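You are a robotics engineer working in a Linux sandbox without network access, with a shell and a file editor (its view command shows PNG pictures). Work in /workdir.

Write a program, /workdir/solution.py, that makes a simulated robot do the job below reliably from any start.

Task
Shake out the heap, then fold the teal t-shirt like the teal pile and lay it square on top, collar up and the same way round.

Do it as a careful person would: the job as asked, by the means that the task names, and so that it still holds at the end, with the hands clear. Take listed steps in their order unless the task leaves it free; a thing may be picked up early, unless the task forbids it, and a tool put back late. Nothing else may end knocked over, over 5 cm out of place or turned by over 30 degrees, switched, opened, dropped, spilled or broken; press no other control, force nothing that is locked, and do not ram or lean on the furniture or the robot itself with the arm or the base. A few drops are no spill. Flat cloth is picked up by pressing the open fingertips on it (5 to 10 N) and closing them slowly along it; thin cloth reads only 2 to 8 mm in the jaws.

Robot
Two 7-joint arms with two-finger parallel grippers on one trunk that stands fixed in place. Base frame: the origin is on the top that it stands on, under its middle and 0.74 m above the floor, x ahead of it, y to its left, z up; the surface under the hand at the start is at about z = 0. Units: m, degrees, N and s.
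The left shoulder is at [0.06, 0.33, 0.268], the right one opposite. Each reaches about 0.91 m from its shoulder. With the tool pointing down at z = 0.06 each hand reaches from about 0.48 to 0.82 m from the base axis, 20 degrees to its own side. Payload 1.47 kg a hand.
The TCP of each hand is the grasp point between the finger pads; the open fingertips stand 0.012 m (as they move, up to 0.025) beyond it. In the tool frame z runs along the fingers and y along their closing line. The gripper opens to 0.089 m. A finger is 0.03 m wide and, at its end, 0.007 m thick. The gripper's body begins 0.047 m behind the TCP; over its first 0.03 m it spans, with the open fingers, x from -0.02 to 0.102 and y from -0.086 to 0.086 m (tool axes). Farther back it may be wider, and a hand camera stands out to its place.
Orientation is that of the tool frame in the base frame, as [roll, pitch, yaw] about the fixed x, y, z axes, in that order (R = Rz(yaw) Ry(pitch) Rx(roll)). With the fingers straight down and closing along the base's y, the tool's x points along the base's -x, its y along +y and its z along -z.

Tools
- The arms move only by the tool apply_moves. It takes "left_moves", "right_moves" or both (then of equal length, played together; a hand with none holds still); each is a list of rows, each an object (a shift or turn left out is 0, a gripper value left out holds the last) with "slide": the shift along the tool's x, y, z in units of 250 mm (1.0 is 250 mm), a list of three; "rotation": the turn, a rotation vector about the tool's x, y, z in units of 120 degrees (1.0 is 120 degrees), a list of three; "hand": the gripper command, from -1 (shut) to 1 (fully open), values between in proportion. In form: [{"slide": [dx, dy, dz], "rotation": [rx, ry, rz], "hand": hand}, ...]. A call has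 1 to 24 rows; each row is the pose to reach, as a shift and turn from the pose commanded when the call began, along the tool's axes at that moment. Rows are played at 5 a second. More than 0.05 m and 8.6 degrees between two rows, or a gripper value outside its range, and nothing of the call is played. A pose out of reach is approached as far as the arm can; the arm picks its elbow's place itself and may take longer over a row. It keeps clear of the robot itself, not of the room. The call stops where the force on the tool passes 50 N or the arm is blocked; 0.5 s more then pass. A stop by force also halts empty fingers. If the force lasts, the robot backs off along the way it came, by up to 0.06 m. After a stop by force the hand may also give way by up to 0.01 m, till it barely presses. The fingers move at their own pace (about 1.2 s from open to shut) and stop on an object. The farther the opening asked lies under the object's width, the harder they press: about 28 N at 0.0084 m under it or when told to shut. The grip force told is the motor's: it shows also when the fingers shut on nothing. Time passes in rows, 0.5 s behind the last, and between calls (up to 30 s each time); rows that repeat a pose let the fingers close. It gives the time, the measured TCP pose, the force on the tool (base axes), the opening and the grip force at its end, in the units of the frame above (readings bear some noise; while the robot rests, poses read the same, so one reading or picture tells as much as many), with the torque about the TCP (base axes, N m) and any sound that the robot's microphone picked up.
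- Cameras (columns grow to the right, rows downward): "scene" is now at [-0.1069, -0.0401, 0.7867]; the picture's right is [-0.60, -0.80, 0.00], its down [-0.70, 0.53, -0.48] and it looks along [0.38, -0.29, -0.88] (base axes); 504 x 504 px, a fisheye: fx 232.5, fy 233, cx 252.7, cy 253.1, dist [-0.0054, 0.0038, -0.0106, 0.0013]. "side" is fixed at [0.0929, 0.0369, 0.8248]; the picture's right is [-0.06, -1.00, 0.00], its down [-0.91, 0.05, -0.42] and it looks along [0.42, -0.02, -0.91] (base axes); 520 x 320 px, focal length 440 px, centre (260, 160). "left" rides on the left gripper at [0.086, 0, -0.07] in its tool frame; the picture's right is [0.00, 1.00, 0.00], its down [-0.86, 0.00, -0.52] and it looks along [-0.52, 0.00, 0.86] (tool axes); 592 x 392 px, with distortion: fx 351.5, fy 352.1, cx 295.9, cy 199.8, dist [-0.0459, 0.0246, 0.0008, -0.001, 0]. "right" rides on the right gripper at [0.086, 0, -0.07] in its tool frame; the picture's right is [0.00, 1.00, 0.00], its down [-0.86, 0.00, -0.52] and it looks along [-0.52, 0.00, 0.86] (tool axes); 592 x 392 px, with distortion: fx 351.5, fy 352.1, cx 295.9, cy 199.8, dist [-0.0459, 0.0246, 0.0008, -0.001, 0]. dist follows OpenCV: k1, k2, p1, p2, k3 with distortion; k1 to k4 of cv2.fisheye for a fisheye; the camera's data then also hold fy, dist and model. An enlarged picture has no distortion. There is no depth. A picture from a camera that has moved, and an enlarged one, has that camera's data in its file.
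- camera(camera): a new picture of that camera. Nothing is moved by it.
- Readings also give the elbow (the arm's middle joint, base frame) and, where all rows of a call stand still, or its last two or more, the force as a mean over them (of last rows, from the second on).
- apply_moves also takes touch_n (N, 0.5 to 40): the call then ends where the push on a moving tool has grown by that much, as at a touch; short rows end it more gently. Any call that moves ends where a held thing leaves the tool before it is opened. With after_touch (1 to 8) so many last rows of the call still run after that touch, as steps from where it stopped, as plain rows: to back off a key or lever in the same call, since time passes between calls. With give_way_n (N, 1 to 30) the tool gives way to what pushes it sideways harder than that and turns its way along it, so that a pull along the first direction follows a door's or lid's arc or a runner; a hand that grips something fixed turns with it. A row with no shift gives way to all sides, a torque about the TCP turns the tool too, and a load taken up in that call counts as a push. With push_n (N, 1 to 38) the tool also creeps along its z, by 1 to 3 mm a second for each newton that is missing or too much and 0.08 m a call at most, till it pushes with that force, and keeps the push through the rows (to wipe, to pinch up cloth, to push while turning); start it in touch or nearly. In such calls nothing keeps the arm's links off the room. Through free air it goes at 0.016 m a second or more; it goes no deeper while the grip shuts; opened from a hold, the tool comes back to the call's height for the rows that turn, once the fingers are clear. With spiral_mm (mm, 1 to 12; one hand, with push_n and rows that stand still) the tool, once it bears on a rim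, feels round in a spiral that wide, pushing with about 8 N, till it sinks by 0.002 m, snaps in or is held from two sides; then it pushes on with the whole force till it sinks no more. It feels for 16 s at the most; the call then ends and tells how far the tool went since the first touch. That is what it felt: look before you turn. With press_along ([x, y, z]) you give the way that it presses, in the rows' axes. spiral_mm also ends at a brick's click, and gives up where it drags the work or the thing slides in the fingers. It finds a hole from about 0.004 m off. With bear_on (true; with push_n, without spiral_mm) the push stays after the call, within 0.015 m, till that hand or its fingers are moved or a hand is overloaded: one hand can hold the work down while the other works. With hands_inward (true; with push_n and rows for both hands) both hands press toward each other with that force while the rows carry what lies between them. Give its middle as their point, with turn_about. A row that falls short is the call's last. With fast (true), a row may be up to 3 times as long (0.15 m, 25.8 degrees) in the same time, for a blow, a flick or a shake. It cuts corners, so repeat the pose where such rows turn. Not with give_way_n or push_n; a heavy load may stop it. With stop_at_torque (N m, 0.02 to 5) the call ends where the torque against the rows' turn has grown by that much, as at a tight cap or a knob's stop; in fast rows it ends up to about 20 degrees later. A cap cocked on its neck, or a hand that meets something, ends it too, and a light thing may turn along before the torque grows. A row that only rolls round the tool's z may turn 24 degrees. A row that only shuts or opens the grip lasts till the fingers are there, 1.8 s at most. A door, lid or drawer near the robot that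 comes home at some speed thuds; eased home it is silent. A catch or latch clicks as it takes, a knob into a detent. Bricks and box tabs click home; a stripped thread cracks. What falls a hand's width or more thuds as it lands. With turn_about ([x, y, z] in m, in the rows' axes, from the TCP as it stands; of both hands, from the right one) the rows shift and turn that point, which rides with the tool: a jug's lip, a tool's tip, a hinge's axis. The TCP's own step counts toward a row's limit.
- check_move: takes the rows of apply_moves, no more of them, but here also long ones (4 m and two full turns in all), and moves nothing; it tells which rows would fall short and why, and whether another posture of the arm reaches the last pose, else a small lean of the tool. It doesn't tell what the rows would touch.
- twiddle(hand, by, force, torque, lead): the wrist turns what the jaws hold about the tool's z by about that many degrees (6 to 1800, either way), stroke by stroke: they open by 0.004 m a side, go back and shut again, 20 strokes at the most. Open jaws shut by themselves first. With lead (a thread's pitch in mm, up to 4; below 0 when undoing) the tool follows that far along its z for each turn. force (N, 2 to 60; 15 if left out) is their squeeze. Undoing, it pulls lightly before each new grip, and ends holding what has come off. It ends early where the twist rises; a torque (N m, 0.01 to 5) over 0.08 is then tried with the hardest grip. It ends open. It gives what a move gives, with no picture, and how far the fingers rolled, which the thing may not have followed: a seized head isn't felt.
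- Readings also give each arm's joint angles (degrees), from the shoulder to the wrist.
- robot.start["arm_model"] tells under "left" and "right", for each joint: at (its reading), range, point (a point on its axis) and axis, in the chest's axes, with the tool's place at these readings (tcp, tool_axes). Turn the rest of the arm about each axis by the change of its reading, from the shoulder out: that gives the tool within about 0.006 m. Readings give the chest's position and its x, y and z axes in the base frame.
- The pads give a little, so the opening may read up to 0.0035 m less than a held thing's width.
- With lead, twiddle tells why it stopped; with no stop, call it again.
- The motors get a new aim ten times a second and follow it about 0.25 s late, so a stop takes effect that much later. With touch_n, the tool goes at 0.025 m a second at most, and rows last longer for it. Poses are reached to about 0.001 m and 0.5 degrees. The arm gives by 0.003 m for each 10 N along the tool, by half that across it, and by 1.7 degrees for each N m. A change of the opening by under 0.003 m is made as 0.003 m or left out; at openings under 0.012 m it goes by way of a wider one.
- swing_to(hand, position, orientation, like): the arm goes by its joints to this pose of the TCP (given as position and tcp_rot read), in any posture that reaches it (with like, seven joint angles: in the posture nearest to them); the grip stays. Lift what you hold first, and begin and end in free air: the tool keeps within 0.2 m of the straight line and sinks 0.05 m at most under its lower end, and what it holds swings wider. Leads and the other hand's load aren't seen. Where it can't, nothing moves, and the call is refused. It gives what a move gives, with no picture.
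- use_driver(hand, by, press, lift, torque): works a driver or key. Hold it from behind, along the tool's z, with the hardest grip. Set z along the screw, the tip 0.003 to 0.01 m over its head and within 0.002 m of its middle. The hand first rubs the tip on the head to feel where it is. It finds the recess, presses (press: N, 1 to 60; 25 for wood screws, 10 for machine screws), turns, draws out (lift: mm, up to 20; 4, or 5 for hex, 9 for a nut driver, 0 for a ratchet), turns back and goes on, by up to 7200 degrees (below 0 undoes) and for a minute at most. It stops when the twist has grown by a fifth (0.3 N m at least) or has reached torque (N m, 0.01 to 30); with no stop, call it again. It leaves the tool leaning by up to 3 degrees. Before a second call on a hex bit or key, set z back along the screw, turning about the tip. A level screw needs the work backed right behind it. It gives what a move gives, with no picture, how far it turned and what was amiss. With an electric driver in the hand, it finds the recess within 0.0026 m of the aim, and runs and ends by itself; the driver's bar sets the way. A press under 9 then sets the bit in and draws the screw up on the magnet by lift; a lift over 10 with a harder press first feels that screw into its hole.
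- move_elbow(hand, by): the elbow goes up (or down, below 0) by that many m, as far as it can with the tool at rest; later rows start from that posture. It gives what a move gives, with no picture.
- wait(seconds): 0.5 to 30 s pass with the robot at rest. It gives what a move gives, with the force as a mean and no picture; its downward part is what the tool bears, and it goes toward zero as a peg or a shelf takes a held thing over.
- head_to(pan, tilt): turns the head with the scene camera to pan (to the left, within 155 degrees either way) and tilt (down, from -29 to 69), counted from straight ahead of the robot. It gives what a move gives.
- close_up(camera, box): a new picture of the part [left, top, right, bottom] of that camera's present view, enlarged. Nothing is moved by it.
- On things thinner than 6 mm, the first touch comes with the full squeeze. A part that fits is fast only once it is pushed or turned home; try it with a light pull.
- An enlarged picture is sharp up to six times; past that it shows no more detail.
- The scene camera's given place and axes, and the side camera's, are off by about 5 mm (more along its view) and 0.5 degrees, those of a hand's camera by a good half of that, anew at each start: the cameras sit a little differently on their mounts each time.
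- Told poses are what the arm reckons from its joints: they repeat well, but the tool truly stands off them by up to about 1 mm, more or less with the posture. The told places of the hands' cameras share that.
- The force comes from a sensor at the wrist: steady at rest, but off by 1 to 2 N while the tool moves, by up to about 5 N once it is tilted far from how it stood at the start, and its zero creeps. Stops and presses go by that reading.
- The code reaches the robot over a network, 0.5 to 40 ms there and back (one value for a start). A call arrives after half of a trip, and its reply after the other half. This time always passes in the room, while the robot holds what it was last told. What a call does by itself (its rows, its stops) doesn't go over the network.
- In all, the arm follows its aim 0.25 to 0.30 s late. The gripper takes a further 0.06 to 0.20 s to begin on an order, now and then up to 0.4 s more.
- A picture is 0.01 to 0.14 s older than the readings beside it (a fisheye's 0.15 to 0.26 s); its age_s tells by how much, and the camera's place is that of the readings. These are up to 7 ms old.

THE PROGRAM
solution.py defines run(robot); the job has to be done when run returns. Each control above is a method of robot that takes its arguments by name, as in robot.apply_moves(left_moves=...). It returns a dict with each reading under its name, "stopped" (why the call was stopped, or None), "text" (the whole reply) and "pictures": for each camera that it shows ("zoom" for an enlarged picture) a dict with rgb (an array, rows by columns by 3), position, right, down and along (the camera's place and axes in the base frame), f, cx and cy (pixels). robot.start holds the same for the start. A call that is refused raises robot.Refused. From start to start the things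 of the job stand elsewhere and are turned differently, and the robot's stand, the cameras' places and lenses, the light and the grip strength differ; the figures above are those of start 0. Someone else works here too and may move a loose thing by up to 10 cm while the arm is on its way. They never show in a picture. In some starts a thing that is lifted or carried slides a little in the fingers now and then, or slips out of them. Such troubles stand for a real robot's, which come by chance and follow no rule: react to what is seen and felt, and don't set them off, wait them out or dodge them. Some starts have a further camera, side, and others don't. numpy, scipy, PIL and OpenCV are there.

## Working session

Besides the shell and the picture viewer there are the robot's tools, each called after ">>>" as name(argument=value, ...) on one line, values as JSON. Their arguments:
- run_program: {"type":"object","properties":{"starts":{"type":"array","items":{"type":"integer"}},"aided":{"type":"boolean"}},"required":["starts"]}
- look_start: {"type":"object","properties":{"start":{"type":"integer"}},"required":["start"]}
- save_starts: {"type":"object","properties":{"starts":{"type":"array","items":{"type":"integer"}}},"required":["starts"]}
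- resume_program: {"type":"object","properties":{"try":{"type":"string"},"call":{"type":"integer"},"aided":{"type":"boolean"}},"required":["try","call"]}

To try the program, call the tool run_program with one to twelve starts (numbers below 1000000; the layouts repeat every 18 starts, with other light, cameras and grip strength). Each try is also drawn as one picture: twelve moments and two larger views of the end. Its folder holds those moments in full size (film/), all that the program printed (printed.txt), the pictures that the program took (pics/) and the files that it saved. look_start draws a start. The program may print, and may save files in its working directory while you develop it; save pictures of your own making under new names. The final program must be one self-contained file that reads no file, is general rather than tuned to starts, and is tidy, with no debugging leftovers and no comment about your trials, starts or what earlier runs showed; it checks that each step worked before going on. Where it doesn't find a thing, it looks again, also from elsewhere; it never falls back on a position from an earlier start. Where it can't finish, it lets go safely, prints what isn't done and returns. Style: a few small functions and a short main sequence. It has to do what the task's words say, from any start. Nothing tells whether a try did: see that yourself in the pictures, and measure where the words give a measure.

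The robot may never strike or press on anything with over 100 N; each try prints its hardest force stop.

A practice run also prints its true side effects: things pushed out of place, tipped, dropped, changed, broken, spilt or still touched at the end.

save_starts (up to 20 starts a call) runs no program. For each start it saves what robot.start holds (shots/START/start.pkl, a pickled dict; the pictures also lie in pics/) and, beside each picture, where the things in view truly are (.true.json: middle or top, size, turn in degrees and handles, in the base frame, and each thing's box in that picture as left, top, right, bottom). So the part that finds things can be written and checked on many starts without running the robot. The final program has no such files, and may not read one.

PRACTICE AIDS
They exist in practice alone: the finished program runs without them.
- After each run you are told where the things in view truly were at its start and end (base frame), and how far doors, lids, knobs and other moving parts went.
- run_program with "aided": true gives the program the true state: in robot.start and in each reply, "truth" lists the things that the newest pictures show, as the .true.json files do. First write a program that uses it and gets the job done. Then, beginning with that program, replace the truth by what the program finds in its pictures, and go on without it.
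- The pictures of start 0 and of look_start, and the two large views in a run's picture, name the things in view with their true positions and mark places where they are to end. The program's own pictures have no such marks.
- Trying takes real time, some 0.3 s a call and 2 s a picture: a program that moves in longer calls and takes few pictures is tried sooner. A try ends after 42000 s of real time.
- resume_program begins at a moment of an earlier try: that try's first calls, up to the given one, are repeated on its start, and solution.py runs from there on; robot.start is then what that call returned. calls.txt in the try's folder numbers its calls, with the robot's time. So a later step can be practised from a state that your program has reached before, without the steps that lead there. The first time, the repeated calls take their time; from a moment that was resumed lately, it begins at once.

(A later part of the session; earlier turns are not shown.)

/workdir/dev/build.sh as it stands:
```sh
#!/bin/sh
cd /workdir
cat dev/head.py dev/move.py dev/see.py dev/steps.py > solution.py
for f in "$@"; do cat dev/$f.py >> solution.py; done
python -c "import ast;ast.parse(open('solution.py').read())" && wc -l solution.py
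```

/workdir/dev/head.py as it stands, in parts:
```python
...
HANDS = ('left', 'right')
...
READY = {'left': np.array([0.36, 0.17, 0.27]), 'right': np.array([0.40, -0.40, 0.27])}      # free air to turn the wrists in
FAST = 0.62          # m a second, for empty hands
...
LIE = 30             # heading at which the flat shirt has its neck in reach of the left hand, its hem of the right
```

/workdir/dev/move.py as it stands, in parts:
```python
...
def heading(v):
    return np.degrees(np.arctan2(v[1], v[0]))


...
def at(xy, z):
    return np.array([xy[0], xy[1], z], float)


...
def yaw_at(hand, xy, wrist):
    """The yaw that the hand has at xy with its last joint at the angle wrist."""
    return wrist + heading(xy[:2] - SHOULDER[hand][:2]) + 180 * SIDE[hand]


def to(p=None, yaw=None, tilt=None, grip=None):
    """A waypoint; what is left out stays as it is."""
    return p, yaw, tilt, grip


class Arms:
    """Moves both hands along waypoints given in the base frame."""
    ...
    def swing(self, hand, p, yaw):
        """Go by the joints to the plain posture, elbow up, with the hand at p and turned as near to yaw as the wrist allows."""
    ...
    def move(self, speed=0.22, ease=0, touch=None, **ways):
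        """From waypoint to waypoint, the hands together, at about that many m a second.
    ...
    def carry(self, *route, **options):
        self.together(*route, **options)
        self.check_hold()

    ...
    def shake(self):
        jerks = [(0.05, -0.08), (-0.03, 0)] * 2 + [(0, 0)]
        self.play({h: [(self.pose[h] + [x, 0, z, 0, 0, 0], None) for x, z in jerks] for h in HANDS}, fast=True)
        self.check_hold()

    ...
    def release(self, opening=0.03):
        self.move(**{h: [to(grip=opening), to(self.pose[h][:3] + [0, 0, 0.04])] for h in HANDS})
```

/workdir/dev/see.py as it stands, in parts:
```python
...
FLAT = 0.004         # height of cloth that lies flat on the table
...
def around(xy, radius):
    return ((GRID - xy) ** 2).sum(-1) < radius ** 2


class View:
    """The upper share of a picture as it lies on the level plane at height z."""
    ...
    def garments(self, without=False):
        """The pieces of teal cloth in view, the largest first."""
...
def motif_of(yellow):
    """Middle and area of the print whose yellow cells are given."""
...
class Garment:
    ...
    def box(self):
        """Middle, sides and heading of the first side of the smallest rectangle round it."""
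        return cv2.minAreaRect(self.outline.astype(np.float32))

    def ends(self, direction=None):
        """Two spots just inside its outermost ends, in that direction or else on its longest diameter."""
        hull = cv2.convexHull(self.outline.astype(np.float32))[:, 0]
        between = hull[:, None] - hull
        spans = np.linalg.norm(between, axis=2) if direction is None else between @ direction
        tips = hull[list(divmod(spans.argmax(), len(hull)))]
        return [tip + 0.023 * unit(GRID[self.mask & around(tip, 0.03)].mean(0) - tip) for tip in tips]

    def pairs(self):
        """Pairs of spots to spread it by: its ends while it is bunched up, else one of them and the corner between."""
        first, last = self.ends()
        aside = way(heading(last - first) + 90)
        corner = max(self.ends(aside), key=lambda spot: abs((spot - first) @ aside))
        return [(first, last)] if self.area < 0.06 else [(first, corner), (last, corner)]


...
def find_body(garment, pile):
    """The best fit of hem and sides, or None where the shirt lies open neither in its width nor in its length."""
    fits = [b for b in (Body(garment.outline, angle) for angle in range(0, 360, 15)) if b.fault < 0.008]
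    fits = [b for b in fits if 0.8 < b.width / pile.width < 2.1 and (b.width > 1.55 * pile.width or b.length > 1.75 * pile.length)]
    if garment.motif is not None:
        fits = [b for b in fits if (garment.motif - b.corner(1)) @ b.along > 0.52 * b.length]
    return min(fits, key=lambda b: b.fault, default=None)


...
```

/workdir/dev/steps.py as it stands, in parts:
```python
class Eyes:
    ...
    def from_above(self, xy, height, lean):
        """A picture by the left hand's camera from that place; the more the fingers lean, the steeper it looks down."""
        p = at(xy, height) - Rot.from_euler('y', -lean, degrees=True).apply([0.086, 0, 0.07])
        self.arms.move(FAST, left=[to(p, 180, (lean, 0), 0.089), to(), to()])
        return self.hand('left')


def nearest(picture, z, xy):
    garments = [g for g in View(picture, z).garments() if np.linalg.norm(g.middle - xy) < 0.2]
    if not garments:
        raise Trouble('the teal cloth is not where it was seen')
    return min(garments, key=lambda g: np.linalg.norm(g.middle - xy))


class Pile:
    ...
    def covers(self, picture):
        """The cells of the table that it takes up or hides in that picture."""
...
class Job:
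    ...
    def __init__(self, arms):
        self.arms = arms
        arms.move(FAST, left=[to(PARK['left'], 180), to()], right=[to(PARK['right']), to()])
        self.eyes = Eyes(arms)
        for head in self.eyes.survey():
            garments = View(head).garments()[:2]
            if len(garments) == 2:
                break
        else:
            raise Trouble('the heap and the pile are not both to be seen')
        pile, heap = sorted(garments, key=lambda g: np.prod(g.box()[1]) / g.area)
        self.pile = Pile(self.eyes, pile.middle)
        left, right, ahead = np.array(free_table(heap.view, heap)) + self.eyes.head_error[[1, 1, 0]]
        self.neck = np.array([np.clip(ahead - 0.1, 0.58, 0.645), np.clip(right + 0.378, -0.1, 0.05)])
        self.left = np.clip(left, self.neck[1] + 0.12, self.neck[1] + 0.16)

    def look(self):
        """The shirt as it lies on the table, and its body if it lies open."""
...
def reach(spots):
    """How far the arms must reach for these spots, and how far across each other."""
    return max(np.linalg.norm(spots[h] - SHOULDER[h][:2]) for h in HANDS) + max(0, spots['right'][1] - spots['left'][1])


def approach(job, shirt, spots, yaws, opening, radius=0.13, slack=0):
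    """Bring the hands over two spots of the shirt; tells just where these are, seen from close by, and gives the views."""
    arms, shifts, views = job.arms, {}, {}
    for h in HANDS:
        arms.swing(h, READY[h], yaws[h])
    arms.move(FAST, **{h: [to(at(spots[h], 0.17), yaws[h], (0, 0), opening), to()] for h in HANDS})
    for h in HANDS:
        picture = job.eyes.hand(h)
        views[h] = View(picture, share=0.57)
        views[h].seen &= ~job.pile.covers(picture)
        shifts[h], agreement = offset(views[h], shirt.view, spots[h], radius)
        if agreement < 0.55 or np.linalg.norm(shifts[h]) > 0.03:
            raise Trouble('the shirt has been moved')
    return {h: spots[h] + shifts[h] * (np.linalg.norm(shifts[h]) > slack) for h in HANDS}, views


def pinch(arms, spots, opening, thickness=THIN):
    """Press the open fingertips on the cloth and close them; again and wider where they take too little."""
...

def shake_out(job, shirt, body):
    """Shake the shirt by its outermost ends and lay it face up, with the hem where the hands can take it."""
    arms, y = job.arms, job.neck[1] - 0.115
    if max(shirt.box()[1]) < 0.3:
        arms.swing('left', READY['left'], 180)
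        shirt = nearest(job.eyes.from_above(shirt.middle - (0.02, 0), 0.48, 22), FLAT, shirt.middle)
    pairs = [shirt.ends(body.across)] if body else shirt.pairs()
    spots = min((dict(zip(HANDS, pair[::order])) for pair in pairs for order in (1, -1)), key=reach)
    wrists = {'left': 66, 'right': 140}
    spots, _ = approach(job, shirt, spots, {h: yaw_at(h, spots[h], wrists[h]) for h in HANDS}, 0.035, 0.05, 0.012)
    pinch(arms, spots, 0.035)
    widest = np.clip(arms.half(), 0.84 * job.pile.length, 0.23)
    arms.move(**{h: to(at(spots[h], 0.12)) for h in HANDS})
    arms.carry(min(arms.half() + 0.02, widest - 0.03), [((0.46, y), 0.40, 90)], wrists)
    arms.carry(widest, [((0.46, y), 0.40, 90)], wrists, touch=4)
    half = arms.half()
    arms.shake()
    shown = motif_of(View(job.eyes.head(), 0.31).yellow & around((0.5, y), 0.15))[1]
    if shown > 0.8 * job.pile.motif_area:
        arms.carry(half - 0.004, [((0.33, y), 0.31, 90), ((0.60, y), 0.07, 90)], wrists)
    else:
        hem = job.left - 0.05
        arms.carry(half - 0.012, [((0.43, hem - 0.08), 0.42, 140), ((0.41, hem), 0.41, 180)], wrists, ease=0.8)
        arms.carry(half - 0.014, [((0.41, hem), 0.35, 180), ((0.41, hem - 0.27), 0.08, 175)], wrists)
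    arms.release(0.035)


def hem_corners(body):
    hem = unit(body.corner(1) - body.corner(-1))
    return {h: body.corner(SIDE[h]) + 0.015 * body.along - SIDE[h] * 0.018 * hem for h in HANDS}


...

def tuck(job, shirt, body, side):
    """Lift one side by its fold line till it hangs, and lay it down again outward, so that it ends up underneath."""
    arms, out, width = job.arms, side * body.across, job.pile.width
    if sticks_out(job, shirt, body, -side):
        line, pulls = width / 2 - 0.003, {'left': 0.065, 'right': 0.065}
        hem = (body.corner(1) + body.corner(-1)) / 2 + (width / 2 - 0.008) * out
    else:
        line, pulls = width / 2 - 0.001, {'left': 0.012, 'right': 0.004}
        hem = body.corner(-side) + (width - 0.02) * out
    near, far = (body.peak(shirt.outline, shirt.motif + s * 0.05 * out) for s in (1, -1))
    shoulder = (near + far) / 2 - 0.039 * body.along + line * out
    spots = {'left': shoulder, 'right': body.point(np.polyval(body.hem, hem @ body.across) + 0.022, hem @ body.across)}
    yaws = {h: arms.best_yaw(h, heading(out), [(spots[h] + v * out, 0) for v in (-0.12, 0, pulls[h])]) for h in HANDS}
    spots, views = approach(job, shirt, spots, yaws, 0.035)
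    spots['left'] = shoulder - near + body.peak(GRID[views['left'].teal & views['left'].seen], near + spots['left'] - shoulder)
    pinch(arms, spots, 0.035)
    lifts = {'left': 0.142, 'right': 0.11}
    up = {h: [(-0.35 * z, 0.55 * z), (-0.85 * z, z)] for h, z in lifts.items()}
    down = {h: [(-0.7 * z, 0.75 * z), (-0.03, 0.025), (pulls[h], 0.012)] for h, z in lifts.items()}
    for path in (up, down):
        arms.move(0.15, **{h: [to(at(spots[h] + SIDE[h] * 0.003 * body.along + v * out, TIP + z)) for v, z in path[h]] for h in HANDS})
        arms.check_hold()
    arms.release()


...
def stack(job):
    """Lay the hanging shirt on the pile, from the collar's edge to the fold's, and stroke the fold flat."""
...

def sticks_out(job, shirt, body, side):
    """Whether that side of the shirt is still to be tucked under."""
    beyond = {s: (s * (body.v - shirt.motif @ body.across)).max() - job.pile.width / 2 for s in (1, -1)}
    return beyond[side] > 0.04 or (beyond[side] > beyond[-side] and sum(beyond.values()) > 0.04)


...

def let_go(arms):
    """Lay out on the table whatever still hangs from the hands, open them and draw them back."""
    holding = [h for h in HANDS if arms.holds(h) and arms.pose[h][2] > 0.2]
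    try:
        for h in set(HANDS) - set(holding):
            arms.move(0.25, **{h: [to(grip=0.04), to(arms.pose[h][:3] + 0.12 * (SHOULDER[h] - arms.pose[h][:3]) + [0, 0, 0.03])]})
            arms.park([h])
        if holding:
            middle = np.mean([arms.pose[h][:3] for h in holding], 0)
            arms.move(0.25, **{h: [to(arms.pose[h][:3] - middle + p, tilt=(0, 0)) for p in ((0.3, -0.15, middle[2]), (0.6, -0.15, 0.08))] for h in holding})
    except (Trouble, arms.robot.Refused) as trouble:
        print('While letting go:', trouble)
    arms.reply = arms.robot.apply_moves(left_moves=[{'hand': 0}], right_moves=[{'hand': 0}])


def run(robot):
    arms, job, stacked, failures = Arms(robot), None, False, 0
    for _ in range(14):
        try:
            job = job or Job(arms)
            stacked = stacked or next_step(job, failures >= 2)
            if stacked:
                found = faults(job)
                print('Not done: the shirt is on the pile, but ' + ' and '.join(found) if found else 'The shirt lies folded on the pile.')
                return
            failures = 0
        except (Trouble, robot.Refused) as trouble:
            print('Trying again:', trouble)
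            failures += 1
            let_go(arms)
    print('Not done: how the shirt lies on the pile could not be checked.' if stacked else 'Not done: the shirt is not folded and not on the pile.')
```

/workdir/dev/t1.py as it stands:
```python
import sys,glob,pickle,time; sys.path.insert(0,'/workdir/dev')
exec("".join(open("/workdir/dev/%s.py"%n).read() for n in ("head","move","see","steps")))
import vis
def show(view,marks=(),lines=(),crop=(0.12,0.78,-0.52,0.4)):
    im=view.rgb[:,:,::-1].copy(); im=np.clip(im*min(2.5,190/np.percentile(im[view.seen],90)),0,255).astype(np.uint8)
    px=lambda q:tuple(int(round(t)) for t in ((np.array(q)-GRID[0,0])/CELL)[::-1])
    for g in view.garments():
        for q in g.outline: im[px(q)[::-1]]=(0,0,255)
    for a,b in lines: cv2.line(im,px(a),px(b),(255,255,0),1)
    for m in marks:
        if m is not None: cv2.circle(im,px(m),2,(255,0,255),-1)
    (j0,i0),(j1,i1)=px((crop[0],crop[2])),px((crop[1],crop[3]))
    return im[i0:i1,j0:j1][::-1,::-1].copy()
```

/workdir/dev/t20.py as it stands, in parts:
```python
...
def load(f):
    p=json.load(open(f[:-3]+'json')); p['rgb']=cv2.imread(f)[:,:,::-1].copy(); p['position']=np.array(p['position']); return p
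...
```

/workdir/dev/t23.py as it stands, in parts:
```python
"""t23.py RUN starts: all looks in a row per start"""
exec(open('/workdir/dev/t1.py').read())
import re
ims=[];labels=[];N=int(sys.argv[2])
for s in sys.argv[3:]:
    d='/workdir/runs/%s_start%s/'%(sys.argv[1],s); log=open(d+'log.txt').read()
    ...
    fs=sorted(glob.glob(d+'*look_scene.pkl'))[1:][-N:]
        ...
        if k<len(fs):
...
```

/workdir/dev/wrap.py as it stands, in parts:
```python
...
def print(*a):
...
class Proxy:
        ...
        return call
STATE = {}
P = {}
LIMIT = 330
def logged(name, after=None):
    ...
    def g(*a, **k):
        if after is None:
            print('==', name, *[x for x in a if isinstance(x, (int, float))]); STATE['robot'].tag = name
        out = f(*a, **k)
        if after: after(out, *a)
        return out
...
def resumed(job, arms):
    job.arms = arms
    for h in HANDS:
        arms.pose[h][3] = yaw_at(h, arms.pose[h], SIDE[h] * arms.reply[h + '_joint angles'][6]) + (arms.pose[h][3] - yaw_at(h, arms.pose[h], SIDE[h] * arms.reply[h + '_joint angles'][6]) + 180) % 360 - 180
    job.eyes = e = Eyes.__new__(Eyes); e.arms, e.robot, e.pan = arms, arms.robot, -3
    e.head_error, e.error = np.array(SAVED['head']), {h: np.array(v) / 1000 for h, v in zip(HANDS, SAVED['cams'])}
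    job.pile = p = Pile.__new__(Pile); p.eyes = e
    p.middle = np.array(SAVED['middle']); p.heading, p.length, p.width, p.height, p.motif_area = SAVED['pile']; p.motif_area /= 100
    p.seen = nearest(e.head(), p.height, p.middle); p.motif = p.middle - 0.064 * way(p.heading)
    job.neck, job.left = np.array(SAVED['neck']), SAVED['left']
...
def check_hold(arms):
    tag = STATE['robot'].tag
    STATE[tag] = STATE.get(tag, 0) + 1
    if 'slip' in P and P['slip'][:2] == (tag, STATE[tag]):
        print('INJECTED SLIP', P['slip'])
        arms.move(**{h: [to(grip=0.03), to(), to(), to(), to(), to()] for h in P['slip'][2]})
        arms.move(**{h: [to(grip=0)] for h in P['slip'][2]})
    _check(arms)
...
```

```bash
cd /workdir; cp dev/steps.py tmp/steps_025.py; cp dev/see.py tmp/see_025.py; python - <<'E'
import re
s=open('dev/steps.py').read()
def rep(a,b):
    global s
    assert s.count(a)==1,a
    s=s.replace(a,b)
rep("""        self.arms = arms
        arms.move(FAST, left""","""        self.arms, self.step, self.repeats = arms, None, 0
        arms.move(FAST, left""")
rep("np.linalg.norm(shifts[h]) > 0.03:","np.linalg.norm(shifts[h]) > 0.03 + slack:")
a=s.index("def shake_out("); b=s.index("def hem_corners")
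s=s[:a]+'''def spots_to_shake(shirt, body, attempt):
    """Where the hands take the shirt to shake it: at each further attempt by another pair of its ends and corners."""
    pairs = ([shirt.ends(body.across)] if body else []) + shirt.pairs()
    pairs = [pair for pair in pairs if np.linalg.norm(pair[0] - pair[1]) > 0.18] or [shirt.ends()]
    return min((dict(zip(HANDS, pairs[attempt % len(pairs)][::order])) for order in (1, -1)), key=reach)


def shake_out(job, shirt, body):
    """Shake the shirt by its outermost ends and lay it face up, with the hem where the hands can take it."""
    arms, y = job.arms, job.neck[1] - 0.115
    if max(shirt.box()[1]) < 0.3:
        arms.swing('left', READY['left'], 180)
        shirt = nearest(job.eyes.from_above(shirt.middle - (0.02, 0), 0.48, 22), FLAT, shirt.middle)
    spots, wrists = spots_to_shake(shirt, body, job.repeats), {'left': 66, 'right': 140}
    spots, _ = approach(job, shirt, spots, {h: yaw_at(h, spots[h], wrists[h]) for h in HANDS}, 0.035, 0.05, 0.012)
    pinch(arms, spots, 0.035)
    widest = np.clip(arms.half(), 0.84 * job.pile.length, 0.23)
    arms.move(**{h: to(at(spots[h], 0.12)) for h in HANDS})
    arms.carry(min(arms.half() + 0.02, widest - 0.03), [((0.46, y), 0.40, 90)], wrists)
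    arms.carry(widest, [((0.46, y), 0.40, 90)], wrists, touch=4)
    half = arms.half()
    arms.shake()
    head = job.eyes.head()
    reaches_table = any(g.outline[:, 0].min() < 0.465 for g in View(head).garments(job.pile.covers(head)))
    more = 0.11 if reaches_table else 0
    if motif_of(View(head, 0.31 - more).yellow & around((0.5, y), 0.15))[1] > 0.8 * job.pile.motif_area:
        arms.carry(half - 0.004, [((0.33 - 0.7 * more, y), 0.31 + more, 90), ((0.60 + 0.3 * more, y), 0.07, 90)], wrists)
    else:
        x, hem = max(0.41, 0.23 + half), job.left - 0.05
        arms.carry(half - 0.012, [((x + 0.02, hem - 0.08), 0.42 + more, 140), ((x, hem), 0.41 + more, 180)], wrists, ease=0.8)
        arms.carry(half - 0.014, [((x, hem), 0.35 + more, 180)] + [((x, hem - 0.27), z, 175) for z in (0.08 + more, 0.08)], wrists)
    arms.release(0.035)


'''+s[b:]
rep('''def tuck(job, shirt, body, side):
    """Lift one side by its fold line till it hangs, and lay it down again outward, so that it ends up underneath."""
    arms, out, width = job.arms, side * body.across, job.pile.width
    if sticks_out(job, shirt, body, -side):''','''def untucked_sides(job, shirt, body):
    """The sides of the shirt that are still to be tucked under: 1 for the left one, -1 for the right."""
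    beyond = {s: (s * (body.v - shirt.motif @ body.across)).max() - job.pile.width / 2 for s in (1, -1)}
    return [s for s in beyond if beyond[s] > 0.04 or (beyond[s] > beyond[-s] and beyond[s] + beyond[-s] > 0.032)]


def tuck(job, shirt, body):
    """Lift one side by its fold line till it hangs, and lay it down again outward, so that it ends up underneath."""
    side, *other = untucked_sides(job, shirt, body)
    arms, out, width = job.arms, side * body.across, job.pile.width
    if other:''')
a=s.index("def sticks_out("); b=s.index("def let_go")
s=s[:a]+'''def needed_step(job, shirt, body):
    """The step that the shirt needs next, as it lies now."""
    spread = body is not None and body.length > 1.8 * job.pile.length
    if body is None or (spread and shirt.motif_area < 0.5 * job.pile.motif_area):
        return shake_out
    if spread and body.fault < 0.0035 and abs(heading(body.along) - LIE) < 20:
        return tuck if untucked_sides(job, shirt, body) else lift_strip
    return lay_flat if body.width > 1.55 * job.pile.width and reach(hem_corners(body)) < 0.76 else shake_out


def next_step(job):
    """Take the next step, or start afresh where one gets no further; tells whether the shirt then lies on the pile."""
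    shirt, body = job.look()
    step = needed_step(job, shirt, body)
    if step is job.step and job.repeats >= 3:
        step = shake_out
    job.step, job.repeats = step, job.repeats + 1 if step is job.step else 0
    step(job, shirt, body)
    if step is lift_strip:
        stack(job)
    return step is lift_strip


'''+s[b:]
rep("""    arms, job, stacked, failures = Arms(robot), None, False, 0
    for _ in range(14):""","""    arms, job, stacked = Arms(robot), None, False
    for _ in range(20):""")
rep("next_step(job, failures >= 2)","next_step(job)")
rep("""            failures = 0
""","")
rep("""            failures += 1
""","")
open('dev/steps.py','w').write(s)
s=open('dev/see.py').read()
rep('''"""Pairs of spots to spread it by: its ends while it is bunched up, else one of them and the corner between."""''','''"""Pairs of spots to spread it by: its ends while it is bunched up, and either of them with the corner between."""''')
rep("return [(first, last)] if self.area < 0.06 else [(first, corner), (last, corner)]","""with_corner = sorted([(first, corner), (last, corner)], key=lambda pair: -np.linalg.norm(pair[0] - corner))
        return ([(first, last)] if self.area < 0.06 else []) + with_corner""")
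rep("@ b.along > 0.52 * b.length]","@ b.along > max(0.52 * b.length, 0.85 * pile.length)]")
open('dev/see.py','w').write(s)
s=open('dev/wrap.py').read()
rep("LIMIT = 330","LIMIT = 400")
rep("""            print('==', name, *[x for x in a if isinstance(x, (int, float))]); STATE['robot'].tag = name
""","""            print('==', name); STATE['robot'].tag = name
            if name == 'tuck' and STATE.get('injected') and STOP:
                raise RuntimeError('recovered')
""")
rep("STATE = {}","STATE = {}\nSTOP = True")
rep("print('INJECTED SLIP', P['slip'])","print('INJECTED SLIP', P['slip']); STATE['injected'] = True")
rep("    job.arms = arms\n","    job.arms, job.step, job.repeats = arms, None, 0\n")
open('dev/wrap.py','w').write(s)
E
dev/build.sh var wrap; cat dev/smoke.py | head -60
cat > dev/t26.py <<'E'
exec(open('/workdir/dev/t1.py').read())
for f in sorted(glob.glob('/workdir/runs/0[12]*/s016_shake_out_left.pkl')):
    p,t,r=pickle.load(open(f,'rb')); g=nearest(p,FLAT,p['position'][:2])
    print(f[14:26],'area %.3f'%g.area,[round(float(np.linalg.norm(a-b)),3) for a,b in g.pairs()])
E
python dev/t26.py
```

```text
919 solution.py
import sys,os,pickle,glob; sys.path[:0]=['/workdir/dev','/workdir']
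os.makedirs('/workdir/tmp/smoke',exist_ok=True); os.chdir('/workdir/tmp/smoke')
for f in glob.glob('*'): os.remove(f)
import fake, solution as S, numpy as np
L=lambda f:pickle.load(open(glob.glob('/workdir/runs/'+f+'.pkl')[0],'rb'))[:2]
for hang in ('008_start3/s01_hang1','008_start0/s01_hang1'):
    looks=['013_start3/a_head','012_start3/s02_laid1','017_start31/s047_look_scene','017_start31/s060_look_scene','017_start31/s073_look_scene']
    last=[]
    lefts=['013_start3/a_left','013_start3/b_pile1','013_start3/b_pile2','013_start3/c_heap']
    def pics(self,cam,box):
        tag=S.STATE['robot'].tag
        if cam=='scene' and tag=='look': last[:]=[looks[0]]
        if cam=='left' and tag=='tuck': return L(last[0])
        if cam=='scene': return L(looks.pop(0) if tag=='look' else hang if tag=='shake_out' else '013_start3/a_head')
        if cam=='left' and lefts: return L(lefts.pop(0))
        return L('013_start3/a_right' if tag=='start' else '013_start3/b_pile2')
    S.offset=lambda *a:(np.zeros(2),1)
    f=fake.Fake(12,pics); S.STATE.clear()
    for h in S.HANDS: f.r[h+'_gripper_width']=0.0888
    S.run(f); print(f.r['time'],f.calls)
014_start0/s area 0.029 [0.202, 0.126, 0.116]
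014_start1/s area 0.029 [0.2, 0.124, 0.115]
014_start12/ area 0.028 [0.199, 0.122, 0.112]
014_start3/s area 0.028 [0.196, 0.12, 0.11]
014_start6/s area 0.029 [0.2, 0.122, 0.115]
014_start8/s area 0.028 [0.198, 0.126, 0.11]
015_start0/s area 0.029 [0.201, 0.126, 0.116]
015_start11/ area 0.028 [0.198, 0.126, 0.11]
015_start16/ area 0.029 [0.203, 0.127, 0.113]
015_start17/ area 0.028 [0.2, 0.126, 0.111]
015_start7/s area 0.029 [0.201, 0.125, 0.113]
015_start8/s area 0.028 [0.198, 0.126, 0.11]
017_start18/ area 0.028 [0.199, 0.125, 0.113]
017_start19/ area 0.028 [0.199, 0.126, 0.113]
017_start24/ area 0.029 [0.202, 0.126, 0.113]
017_start27/ area 0.028 [0.199, 0.127, 0.112]
017_start30/ area 0.029 [0.203, 0.126, 0.115]
017_start31/ area 0.029 [0.199, 0.126, 0.11]
018_start20/ area 0.029 [0.201, 0.124, 0.115]
018_start21/ area 0.029 [0.201, 0.128, 0.11]
018_start22/ area 0.029 [0.204, 0.128, 0.116]
018_start23/ area 0.028 [0.199, 0.123, 0.115]
018_start32/ area 0.029 [0.201, 0.128, 0.112]
018_start35/ area 0.028 [0.199, 0.126, 0.109]
019_start26/ area 0.028 [0.198, 0.126, 0.11]
019_start29/ area 0.029 [0.203, 0.128, 0.113]
019_start39/ area 0.030 [0.203, 0.129, 0.113]
019_start40/ area 0.028 [0.2, 0.126, 0.113]
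019_start50/ area 0.029 [0.203, 0.129, 0.113]
019_start53/ area 0.029 [0.2, 0.126, 0.112]
020_start33/ area 0.029 [0.2, 0.126, 0.114]
020_start34/ area 0.028 [0.2, 0.126, 0.111]
020_start36/ area 0.029 [0.201, 0.126, 0.115]
020_start37/ area 0.029 [0.203, 0.126, 0.116]
020_start38/ area 0.030 [0.205, 0.13, 0.117]
020_start49/ area 0.029 [0.202, 0.124, 0.115]
025_start44/ area 0.029 [0.2, 0.126, 0.112]
025_start54/ area 0.029 [0.2, 0.125, 0.113]
025_start55/ area 0.028 [0.197, 0.122, 0.112]
025_start56/ area 0.028 [0.197, 0.123, 0.11]
025_start57/ area 0.029 [0.201, 0.126, 0.111]
025_start65/ area 0.029 [0.202, 0.128, 0.112]
```

```bash
cd /workdir; python dev/smoke.py 2>&1 | tail -20; grep -c . tmp/smoke/log.txt; grep "==\|Trying" tmp/smoke/log.txt | tr '\n' ' '
```

```text
The shirt lies folded on the pile.
END neck [0.206, -0.3, 0.005] corners [[0.187, -0.319, 0.002], [0.292, -0.123, 0.004], [0.237, -0.104, 0.004], [0.105, -0.285, 0.008]] own [[0.188, -0.137, 0.001], [0.212, -0.205, 0.001], [0.124, -0.283, 0.001], [0.272, -0.143, 0.001]] 0.111

166.79999999999998 112
The shirt lies folded on the pile.
END neck [0.206, -0.3, 0.005] corners [[0.187, -0.319, 0.002], [0.292, -0.123, 0.004], [0.237, -0.104, 0.004], [0.105, -0.285, 0.008]] own [[0.188, -0.137, 0.001], [0.212, -0.205, 0.001], [0.124, -0.283, 0.001], [0.272, -0.143, 0.001]] 0.111
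The shirt lies folded on the pile.
END neck [0.206, -0.3, 0.005] corners [[0.187, -0.319, 0.002], [0.292, -0.123, 0.004], [0.237, -0.104, 0.004], [0.105, -0.285, 0.008]] own [[0.188, -0.137, 0.001], [0.212, -0.205, 0.001], [0.124, -0.283, 0.001], [0.272, -0.143, 0.001]] 0.111

169.95000000000005 113
215
== shake_out == lay_flat == tuck == tuck == lift_strip == stack == stack_faults == shake_out == lay_flat == tuck == tuck == lift_strip == stack == stack_faults 
```

>>> run_program(starts=[0,1,2,3,8,11], aided=true)

```text
start 0: the program ran to its end; ended at 116 s after 72 calls; force stops 0; side effects: none; picture: runs/026_start0/film.png
truly, at the start (base frame, m): teal t-shirt middle [0.441, -0.067, 0.032], its own corners (two of the hem, then the upper outer ends) [[0.445, -0.146, 0.001], [0.436, -0.074, 0.001], [0.539, -0.018, 0.001], [0.364, -0.122, 0.001]], the middle of its top edge [0.463, 0.017, 0.005], 21% lying open; folded teal t-shirt middle [0.304, 0.184, 0.031], turned -110.0 degrees; folded teal t-shirt middle [0.303, 0.191, 0.01], turned -113.0 degrees; laundry tray middle [0.619, 0.245, 0.03], turned -90.0 degrees; storm peg middle [0.42, 0.37, 0.008], turned -100.0 degrees; storm peg middle [0.36, 0.37, 0.008], turned -82.0 degrees; peg tin middle [0.25, 0.37, 0.02], turned -90.0 degrees
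truly, at the end (base frame, m): teal t-shirt middle [0.445, -0.18, 0.005], its own corners (two of the hem, then the upper outer ends) [[0.172, -0.167, 0.004], [0.338, -0.435, 0.012], [0.601, -0.248, 0.007], [0.434, 0.02, 0.013]], the middle of its top edge [0.619, -0.074, 0.002], 92% lying open; folded orange shorts middle [0.329, -0.624, 0.024], turned -89.0 degrees; storm peg middle [0.36, 0.37, 0.008], turned -82.0 degrees; folded orange shorts middle [0.31, -0.627, 0.008], turned -91.0 degrees; peg tin middle [0.25, 0.37, 0.02], turned -90.0 degrees; storm peg middle [0.42, 0.37, 0.008], turned -100.0 degrees; folded teal t-shirt middle [0.304, 0.184, 0.031], turned -110.0 degrees; folded teal t-shirt middle [0.303, 0.191, 0.01], turned -113.0 degrees; orange shorts middle [0.614, -0.599, 0.038], its own corners (two of the hem, then the upper outer ends) [[0.568, -0.589, 0.005], [0.577, -0.719, 0.005], [0.682, -0.717, 0.01], [0.707, -0.569, 0.006]], the middle of its top edge [0.634, -0.675, 0.005], 18% lying open; laundry tray middle [0.62, -0.62, 0.03], turned -90.0 degrees; laundry tray middle [0.619, 0.245, 0.03], turned -90.0 degrees
Traceback (most recent call last):
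  File "solution.py", line 908, in run
    _run(STATE['robot'])
    ~~~~^^^^^^^^^^^^^^^^
  File "solution.py", line 770, in run
    stacked = stacked or next_step(job)
                         ~~~~~~~~~^^^^^
  File "solution.py", line 744, in next_step
    step(job, shirt, body)
    ~~~~^^^^^^^^^^^^^^^^^^
  File "solution.py", line 822, in g
    raise RuntimeError('recovered')
RuntimeError: recovered

Trying again: the shirt has slipped out of a hand
END neck [0.385, -0.134, 0.002] corners [[0.248, -0.57, 0.012], [0.491, -0.291, 0.013], [0.193, -0.07, 0.012], [-0.001, -0.378, 0.004]] own [[-0.001, -0.378, 0.004], [0.248, -0.57, 0.012], [0.429, -0.303, 0.007], [0.178, -0.111, 0.013]] 0.025

start 1: the program ran to its end; ended at 319 s after 187 calls; force stops 0; side effects: none; picture: runs/026_start1/film.png
truly, at the start (base frame, m): teal t-shirt middle [0.441, 0.033, 0.032], its own corners (two of the hem, then the upper outer ends) [[0.445, -0.046, 0.001], [0.436, 0.026, 0.001], [0.539, 0.082, 0.001], [0.364, -0.022, 0.001]], the middle of its top edge [0.463, 0.117, 0.005], 21% lying open; folded teal t-shirt middle [0.319, 0.274, 0.031], turned -91.0 degrees; folded teal t-shirt middle [0.318, 0.276, 0.01], turned -93.0 degrees; storm peg middle [0.36, 0.47, 0.008], turned -82.0 degrees; storm peg middle [0.42, 0.47, 0.008], turned -100.0 degrees; peg tin middle [0.25, 0.47, 0.02], turned -90.0 degrees; laundry tray middle [0.597, 0.339, 0.03], turned -88.0 degrees
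truly, at the end (base frame, m): teal t-shirt middle [0.455, -0.096, 0.004], its own corners (two of the hem, then the upper outer ends) [[0.18, -0.065, 0.007], [0.336, -0.346, 0.007], [0.637, -0.201, 0.001], [0.449, 0.092, 0.001]], the middle of its top edge [0.629, 0.0, 0.002], 96% lying open; folded orange shorts middle [0.329, -0.524, 0.024], turned -89.0 degrees; folded orange shorts middle [0.31, -0.527, 0.008], turned -91.0 degrees; storm peg middle [0.36, 0.47, 0.008], turned -82.0 degrees; peg tin middle [0.25, 0.47, 0.02], turned -90.0 degrees; folded teal t-shirt middle [0.319, 0.274, 0.031], turned -91.0 degrees; storm peg middle [0.42, 0.47, 0.008], turned -100.0 degrees; folded teal t-shirt middle [0.318, 0.276, 0.01], turned -93.0 degrees; orange shorts middle [0.614, -0.499, 0.038], its own corners (two of the hem, then the upper outer ends) [[0.568, -0.489, 0.005], [0.577, -0.619, 0.005], [0.682, -0.617, 0.01], [0.707, -0.469, 0.006]], the middle of its top edge [0.634, -0.575, 0.005], 18% lying open; laundry tray middle [0.597, 0.339, 0.03], turned -88.0 degrees; laundry tray middle [0.62, -0.52, 0.03], turned -90.0 degrees
Traceback (most recent call last):
  File "solution.py", line 908, in run
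    _run(STATE['robot'])
    ~~~~^^^^^^^^^^^^^^^^
  File "solution.py", line 770, in run
    stacked = stacked or next_step(job)
                         ~~~~~~~~~^^^^^
  File "solution.py", line 744, in next_step
    step(job, shirt, body)
    ~~~~^^^^^^^^^^^^^^^^^^
  File "solution.py", line 822, in g
    raise RuntimeError('recovered')
RuntimeError: recovered

Trying again: the shirt has slipped out of a hand
END neck [0.308, -0.274, 0.002] corners [[0.015, -0.62, 0.007], [0.352, -0.478, 0.008], [0.157, -0.137, 0.009], [-0.141, -0.339, 0.007]] own [[-0.141, -0.339, 0.007], [0.015, -0.62, 0.007], [0.316, -0.475, 0.001], [0.128, -0.182, 0.001]] 0.031

start 2: the program ran to its end; ended at 425 s after 226 calls; force stops 0; side effects: none; picture: runs/026_start2/film.png
truly, at the start (base frame, m): teal t-shirt middle [0.441, -0.067, 0.032], its own corners (two of the hem, then the upper outer ends) [[0.445, -0.146, 0.001], [0.436, -0.074, 0.001], [0.539, -0.018, 0.001], [0.364, -0.122, 0.001]], the middle of its top edge [0.463, 0.017, 0.005], 21% lying open; folded teal t-shirt middle [0.328, 0.176, 0.031], turned -85.0 degrees; folded teal t-shirt middle [0.328, 0.182, 0.01], turned -87.0 degrees; storm peg middle [0.36, 0.37, 0.008], turned -82.0 degrees; storm peg middle [0.42, 0.37, 0.008], turned -100.0 degrees; laundry tray middle [0.62, 0.26, 0.03], turned -90.0 degrees
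truly, at the end (base frame, m): teal t-shirt middle [0.443, -0.193, 0.004], its own corners (two of the hem, then the upper outer ends) [[0.171, -0.164, 0.003], [0.339, -0.428, 0.016], [0.642, -0.325, 0.01], [0.471, 0.033, 0.017]], the middle of its top edge [0.617, -0.092, 0.002], 95% lying open; folded orange shorts middle [0.329, -0.624, 0.024], turned -89.0 degrees; storm peg middle [0.36, 0.37, 0.008], turned -82.0 degrees; folded orange shorts middle [0.31, -0.627, 0.008], turned -91.0 degrees; peg tin middle [0.25, 0.37, 0.02], turned -90.0 degrees; storm peg middle [0.42, 0.37, 0.008], turned -100.0 degrees; folded teal t-shirt middle [0.328, 0.176, 0.031], turned -85.0 degrees; folded teal t-shirt middle [0.328, 0.182, 0.01], turned -87.0 degrees; orange shorts middle [0.614, -0.599, 0.038], its own corners (two of the hem, then the upper outer ends) [[0.568, -0.589, 0.005], [0.577, -0.719, 0.005], [0.682, -0.717, 0.01], [0.707, -0.569, 0.006]], the middle of its top edge [0.634, -0.675, 0.005], 18% lying open; laundry tray middle [0.62, -0.62, 0.03], turned -90.0 degrees; laundry tray middle [0.62, 0.26, 0.03], turned -90.0 degrees
Traceback (most recent call last):
  File "solution.py", line 908, in run
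    _run(STATE['robot'])
    ~~~~^^^^^^^^^^^^^^^^
  File "solution.py", line 770, in run
    stacked = stacked or next_step(job)
                         ~~~~~~~~~^^^^^
  File "solution.py", line 739, in next_step
    shirt, body = job.look()
                  ~~~~~~~~^^
  File "solution.py", line 843, in look
    raise RuntimeError('time limit')
RuntimeError: time limit

Trying again: the shirt has slipped out of a hand
END neck [0.256, -0.299, 0.002] corners [[-0.063, -0.604, 0.021], [0.263, -0.54, 0.005], [0.102, -0.134, 0.004], [-0.196, -0.325, 0.003]] own [[-0.196, -0.325, 0.003], [-0.056, -0.605, 0.016], [0.256, -0.534, 0.01], [0.123, -0.16, 0.017]] 0.026

start 3: the program ran to its end; ended at 415 s after 244 calls; force stops 0; side effects: none; picture: runs/026_start3/film.png
truly, at the start (base frame, m): teal t-shirt middle [0.459, -0.073, 0.032], its own corners (two of the hem, then the upper outer ends) [[0.455, 0.006, 0.001], [0.464, -0.066, 0.001], [0.361, -0.123, 0.001], [0.536, -0.018, 0.001]], the middle of its top edge [0.437, -0.157, 0.005], 20% lying open; folded teal t-shirt middle [0.306, 0.182, 0.031], turned -103.0 degrees; folded teal t-shirt middle [0.304, 0.184, 0.01], turned -105.0 degrees; laundry tray middle [0.61, 0.212, 0.03], turned -91.0 degrees; storm peg middle [0.42, 0.37, 0.008], turned -100.0 degrees; storm peg middle [0.36, 0.37, 0.008], turned -82.0 degrees; peg tin middle [0.25, 0.37, 0.02], turned -90.0 degrees
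truly, at the end (base frame, m): teal t-shirt middle [0.428, -0.136, 0.019], its own corners (two of the hem, then the upper outer ends) [[0.413, -0.023, 0.002], [0.317, -0.128, 0.036], [0.589, -0.115, 0.03], [0.477, -0.172, 0.008]], the middle of its top edge [0.374, -0.137, 0.055], 30% lying open; folded orange shorts middle [0.329, -0.624, 0.024], turned -89.0 degrees; storm peg middle [0.36, 0.37, 0.008], turned -82.0 degrees; folded orange shorts middle [0.309, -0.627, 0.008], turned -91.0 degrees; peg tin middle [0.25, 0.37, 0.02], turned -90.0 degrees; storm peg middle [0.42, 0.37, 0.008], turned -100.0 degrees; folded teal t-shirt middle [0.306, 0.182, 0.031], turned -103.0 degrees; folded teal t-shirt middle [0.304, 0.184, 0.01], turned -105.0 degrees; orange shorts middle [0.613, -0.6, 0.038], its own corners (two of the hem, then the upper outer ends) [[0.568, -0.589, 0.005], [0.577, -0.719, 0.005], [0.681, -0.718, 0.01], [0.707, -0.57, 0.006]], the middle of its top edge [0.634, -0.675, 0.005], 18% lying open; laundry tray middle [0.62, -0.62, 0.03], turned -90.0 degrees
Traceback (most recent call last):
  File "solution.py", line 908, in run
    _run(STATE['robot'])
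    ~~~~^^^^^^^^^^^^^^^^
  File "solution.py", line 770, in run
    stacked = stacked or next_step(job)
                         ~~~~~~~~~^^^^^
  File "solution.py", line 739, in next_step
    shirt, body = job.look()
                  ~~~~~~~~^^
  File "solution.py", line 843, in look
    raise RuntimeError('time limit')
RuntimeError: time limit

Trying again: the shirt has slipped out of a hand
Trying again: the shirt has been moved
Trying again: the shirt has been moved
Trying again: the shirt has been moved
Trying again: the shirt has been moved
Trying again: stopped in row 7 (left hand): the held thing left the tool; the commanded pose is now the measured one
Trying again: the shirt has slipped out of a hand
END neck [0.134, -0.297, 0.055] corners [[0.172, -0.403, 0.011], [0.378, -0.219, 0.002], [0.161, -0.148, 0.004], [0.068, -0.249, 0.015]] own [[0.147, -0.177, 0.002], [0.077, -0.301, 0.036], [0.339, -0.228, 0.03], [0.242, -0.308, 0.008]] 0.065

start 8: the program ran to its end; ended at 401 s after 227 calls; force stops 0; side effects: none; picture: runs/026_start8/film.png
truly, at the start (base frame, m): teal t-shirt middle [0.441, -0.067, 0.032], its own corners (two of the hem, then the upper outer ends) [[0.445, -0.146, 0.001], [0.436, -0.074, 0.001], [0.539, -0.018, 0.001], [0.364, -0.122, 0.001]], the middle of its top edge [0.463, 0.017, 0.005], 21% lying open; folded teal t-shirt middle [0.302, 0.167, 0.031], turned -69.0 degrees; folded teal t-shirt middle [0.3, 0.171, 0.01], turned -71.0 degrees; laundry tray middle [0.603, 0.247, 0.03], turned -93.0 degrees; folded orange shorts middle [0.329, -0.624, 0.024], turned -89.0 degrees; storm peg middle [0.36, 0.37, 0.008], turned -82.0 degrees; storm peg middle [0.42, 0.37, 0.008], turned -100.0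 degrees; folded orange shorts middle [0.309, -0.627, 0.008], turned -91.0 degrees
truly, at the end (base frame, m): teal t-shirt middle [0.496, -0.189, 0.009], its own corners (two of the hem, then the upper outer ends) [[0.615, -0.366, 0.002], [0.484, -0.276, 0.002], [0.641, -0.001, 0.007], [0.29, -0.296, 0.003]], the middle of its top edge [0.402, -0.057, 0.002], 64% lying open; folded orange shorts middle [0.329, -0.624, 0.024], turned -89.0 degrees; storm peg middle [0.36, 0.37, 0.008], turned -82.0 degrees; folded orange shorts middle [0.309, -0.627, 0.008], turned -91.0 degrees; peg tin middle [0.25, 0.37, 0.02], turned -90.0 degrees; storm peg middle [0.42, 0.37, 0.008], turned -100.0 degrees; folded teal t-shirt middle [0.302, 0.167, 0.031], turned -69.0 degrees; folded teal t-shirt middle [0.3, 0.171, 0.01], turned -71.0 degrees; orange shorts middle [0.613, -0.6, 0.038], its own corners (two of the hem, then the upper outer ends) [[0.568, -0.589, 0.005], [0.577, -0.719, 0.005], [0.681, -0.718, 0.01], [0.707, -0.57, 0.006]], the middle of its top edge [0.634, -0.675, 0.005], 18% lying open; laundry tray middle [0.62, -0.62, 0.03], turned -90.0 degrees; laundry tray middle [0.603, 0.247, 0.03], turned -93.0 degrees
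Traceback (most recent call last):
  File "solution.py", line 908, in run
    _run(STATE['robot'])
    ~~~~^^^^^^^^^^^^^^^^
  File "solution.py", line 770, in run
    stacked = stacked or next_step(job)
                         ~~~~~~~~~^^^^^
  File "solution.py", line 739, in next_step
    shirt, body = job.look()
                  ~~~~~~~~^^
  File "solution.py", line 843, in look
    raise RuntimeError('time limit')
RuntimeError: time limit

Trying again: the shirt has slipped out of a hand
END neck [0.008, -0.247, 0.002] corners [[-0.187, -0.439, 0.002], [0.124, -0.648, 0.014], [0.262, -0.279, 0.002], [-0.043, -0.257, 0.017]] own [[0.091, -0.613, 0.002], [0.003, -0.481, 0.002], [0.251, -0.284, 0.007], [-0.184, -0.427, 0.003]] 0.033

start 11: the program ran to its end; ended at 140 s after 86 calls; force stops 0; side effects: none; picture: runs/026_start11/film.png
truly, at the start (base frame, m): teal t-shirt middle [0.459, -0.073, 0.032], its own corners (two of the hem, then the upper outer ends) [[0.455, 0.006, 0.001], [0.464, -0.066, 0.001], [0.361, -0.123, 0.001], [0.536, -0.018, 0.001]], the middle of its top edge [0.437, -0.157, 0.005], 20% lying open; folded teal t-shirt middle [0.324, 0.196, 0.031], turned -103.0 degrees; folded teal t-shirt middle [0.323, 0.197, 0.01], turned -106.0 degrees; laundry tray middle [0.607, 0.254, 0.03], turned -89.0 degrees; storm peg middle [0.42, 0.37, 0.008], turned -100.0 degrees; storm peg middle [0.36, 0.37, 0.008], turned -82.0 degrees; peg tin middle [0.25, 0.37, 0.02], turned -90.0 degrees
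truly, at the end (base frame, m): teal t-shirt middle [0.447, -0.194, 0.005], its own corners (two of the hem, then the upper outer ends) [[0.171, -0.167, 0.005], [0.328, -0.434, 0.004], [0.622, -0.285, 0.007], [0.476, 0.025, 0.021]], the middle of its top edge [0.62, -0.1, 0.002], 92% lying open; folded orange shorts middle [0.329, -0.624, 0.024], turned -89.0 degrees; storm peg middle [0.36, 0.37, 0.008], turned -82.0 degrees; folded orange shorts middle [0.309, -0.627, 0.008], turned -91.0 degrees; peg tin middle [0.25, 0.37, 0.02], turned -90.0 degrees; storm peg middle [0.42, 0.37, 0.008], turned -100.0 degrees; folded teal t-shirt middle [0.324, 0.196, 0.031], turned -103.0 degrees; folded teal t-shirt middle [0.323, 0.197, 0.01], turned -106.0 degrees; orange shorts middle [0.613, -0.6, 0.038], its own corners (two of the hem, then the upper outer ends) [[0.568, -0.589, 0.005], [0.577, -0.719, 0.005], [0.681, -0.718, 0.01], [0.707, -0.57, 0.006]], the middle of its top edge [0.634, -0.675, 0.005], 18% lying open; laundry tray middle [0.62, -0.62, 0.03], turned -90.0 degrees; laundry tray middle [0.607, 0.254, 0.03], turned -89.0 degrees
Traceback (most recent call last):
  File "solution.py", line 908, in run
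    _run(STATE['robot'])
    ~~~~^^^^^^^^^^^^^^^^
  File "solution.py", line 770, in run
    stacked = stacked or next_step(job)
                         ~~~~~~~~~^^^^^
  File "solution.py", line 744, in next_step
    step(job, shirt, body)
    ~~~~^^^^^^^^^^^^^^^^^^
  File "solution.py", line 822, in g
    raise RuntimeError('recovered')
RuntimeError: recovered

Trying again: the shirt has slipped out of a hand
END neck [0.355, -0.22, 0.002] corners [[0.148, -0.612, 0.004], [0.443, -0.406, 0.009], [0.159, -0.12, 0.003], [-0.066, -0.388, 0.005]] own [[-0.066, -0.388, 0.005], [0.148, -0.612, 0.004], [0.4, -0.399, 0.007], [0.186, -0.131, 0.021]] 0.031
```

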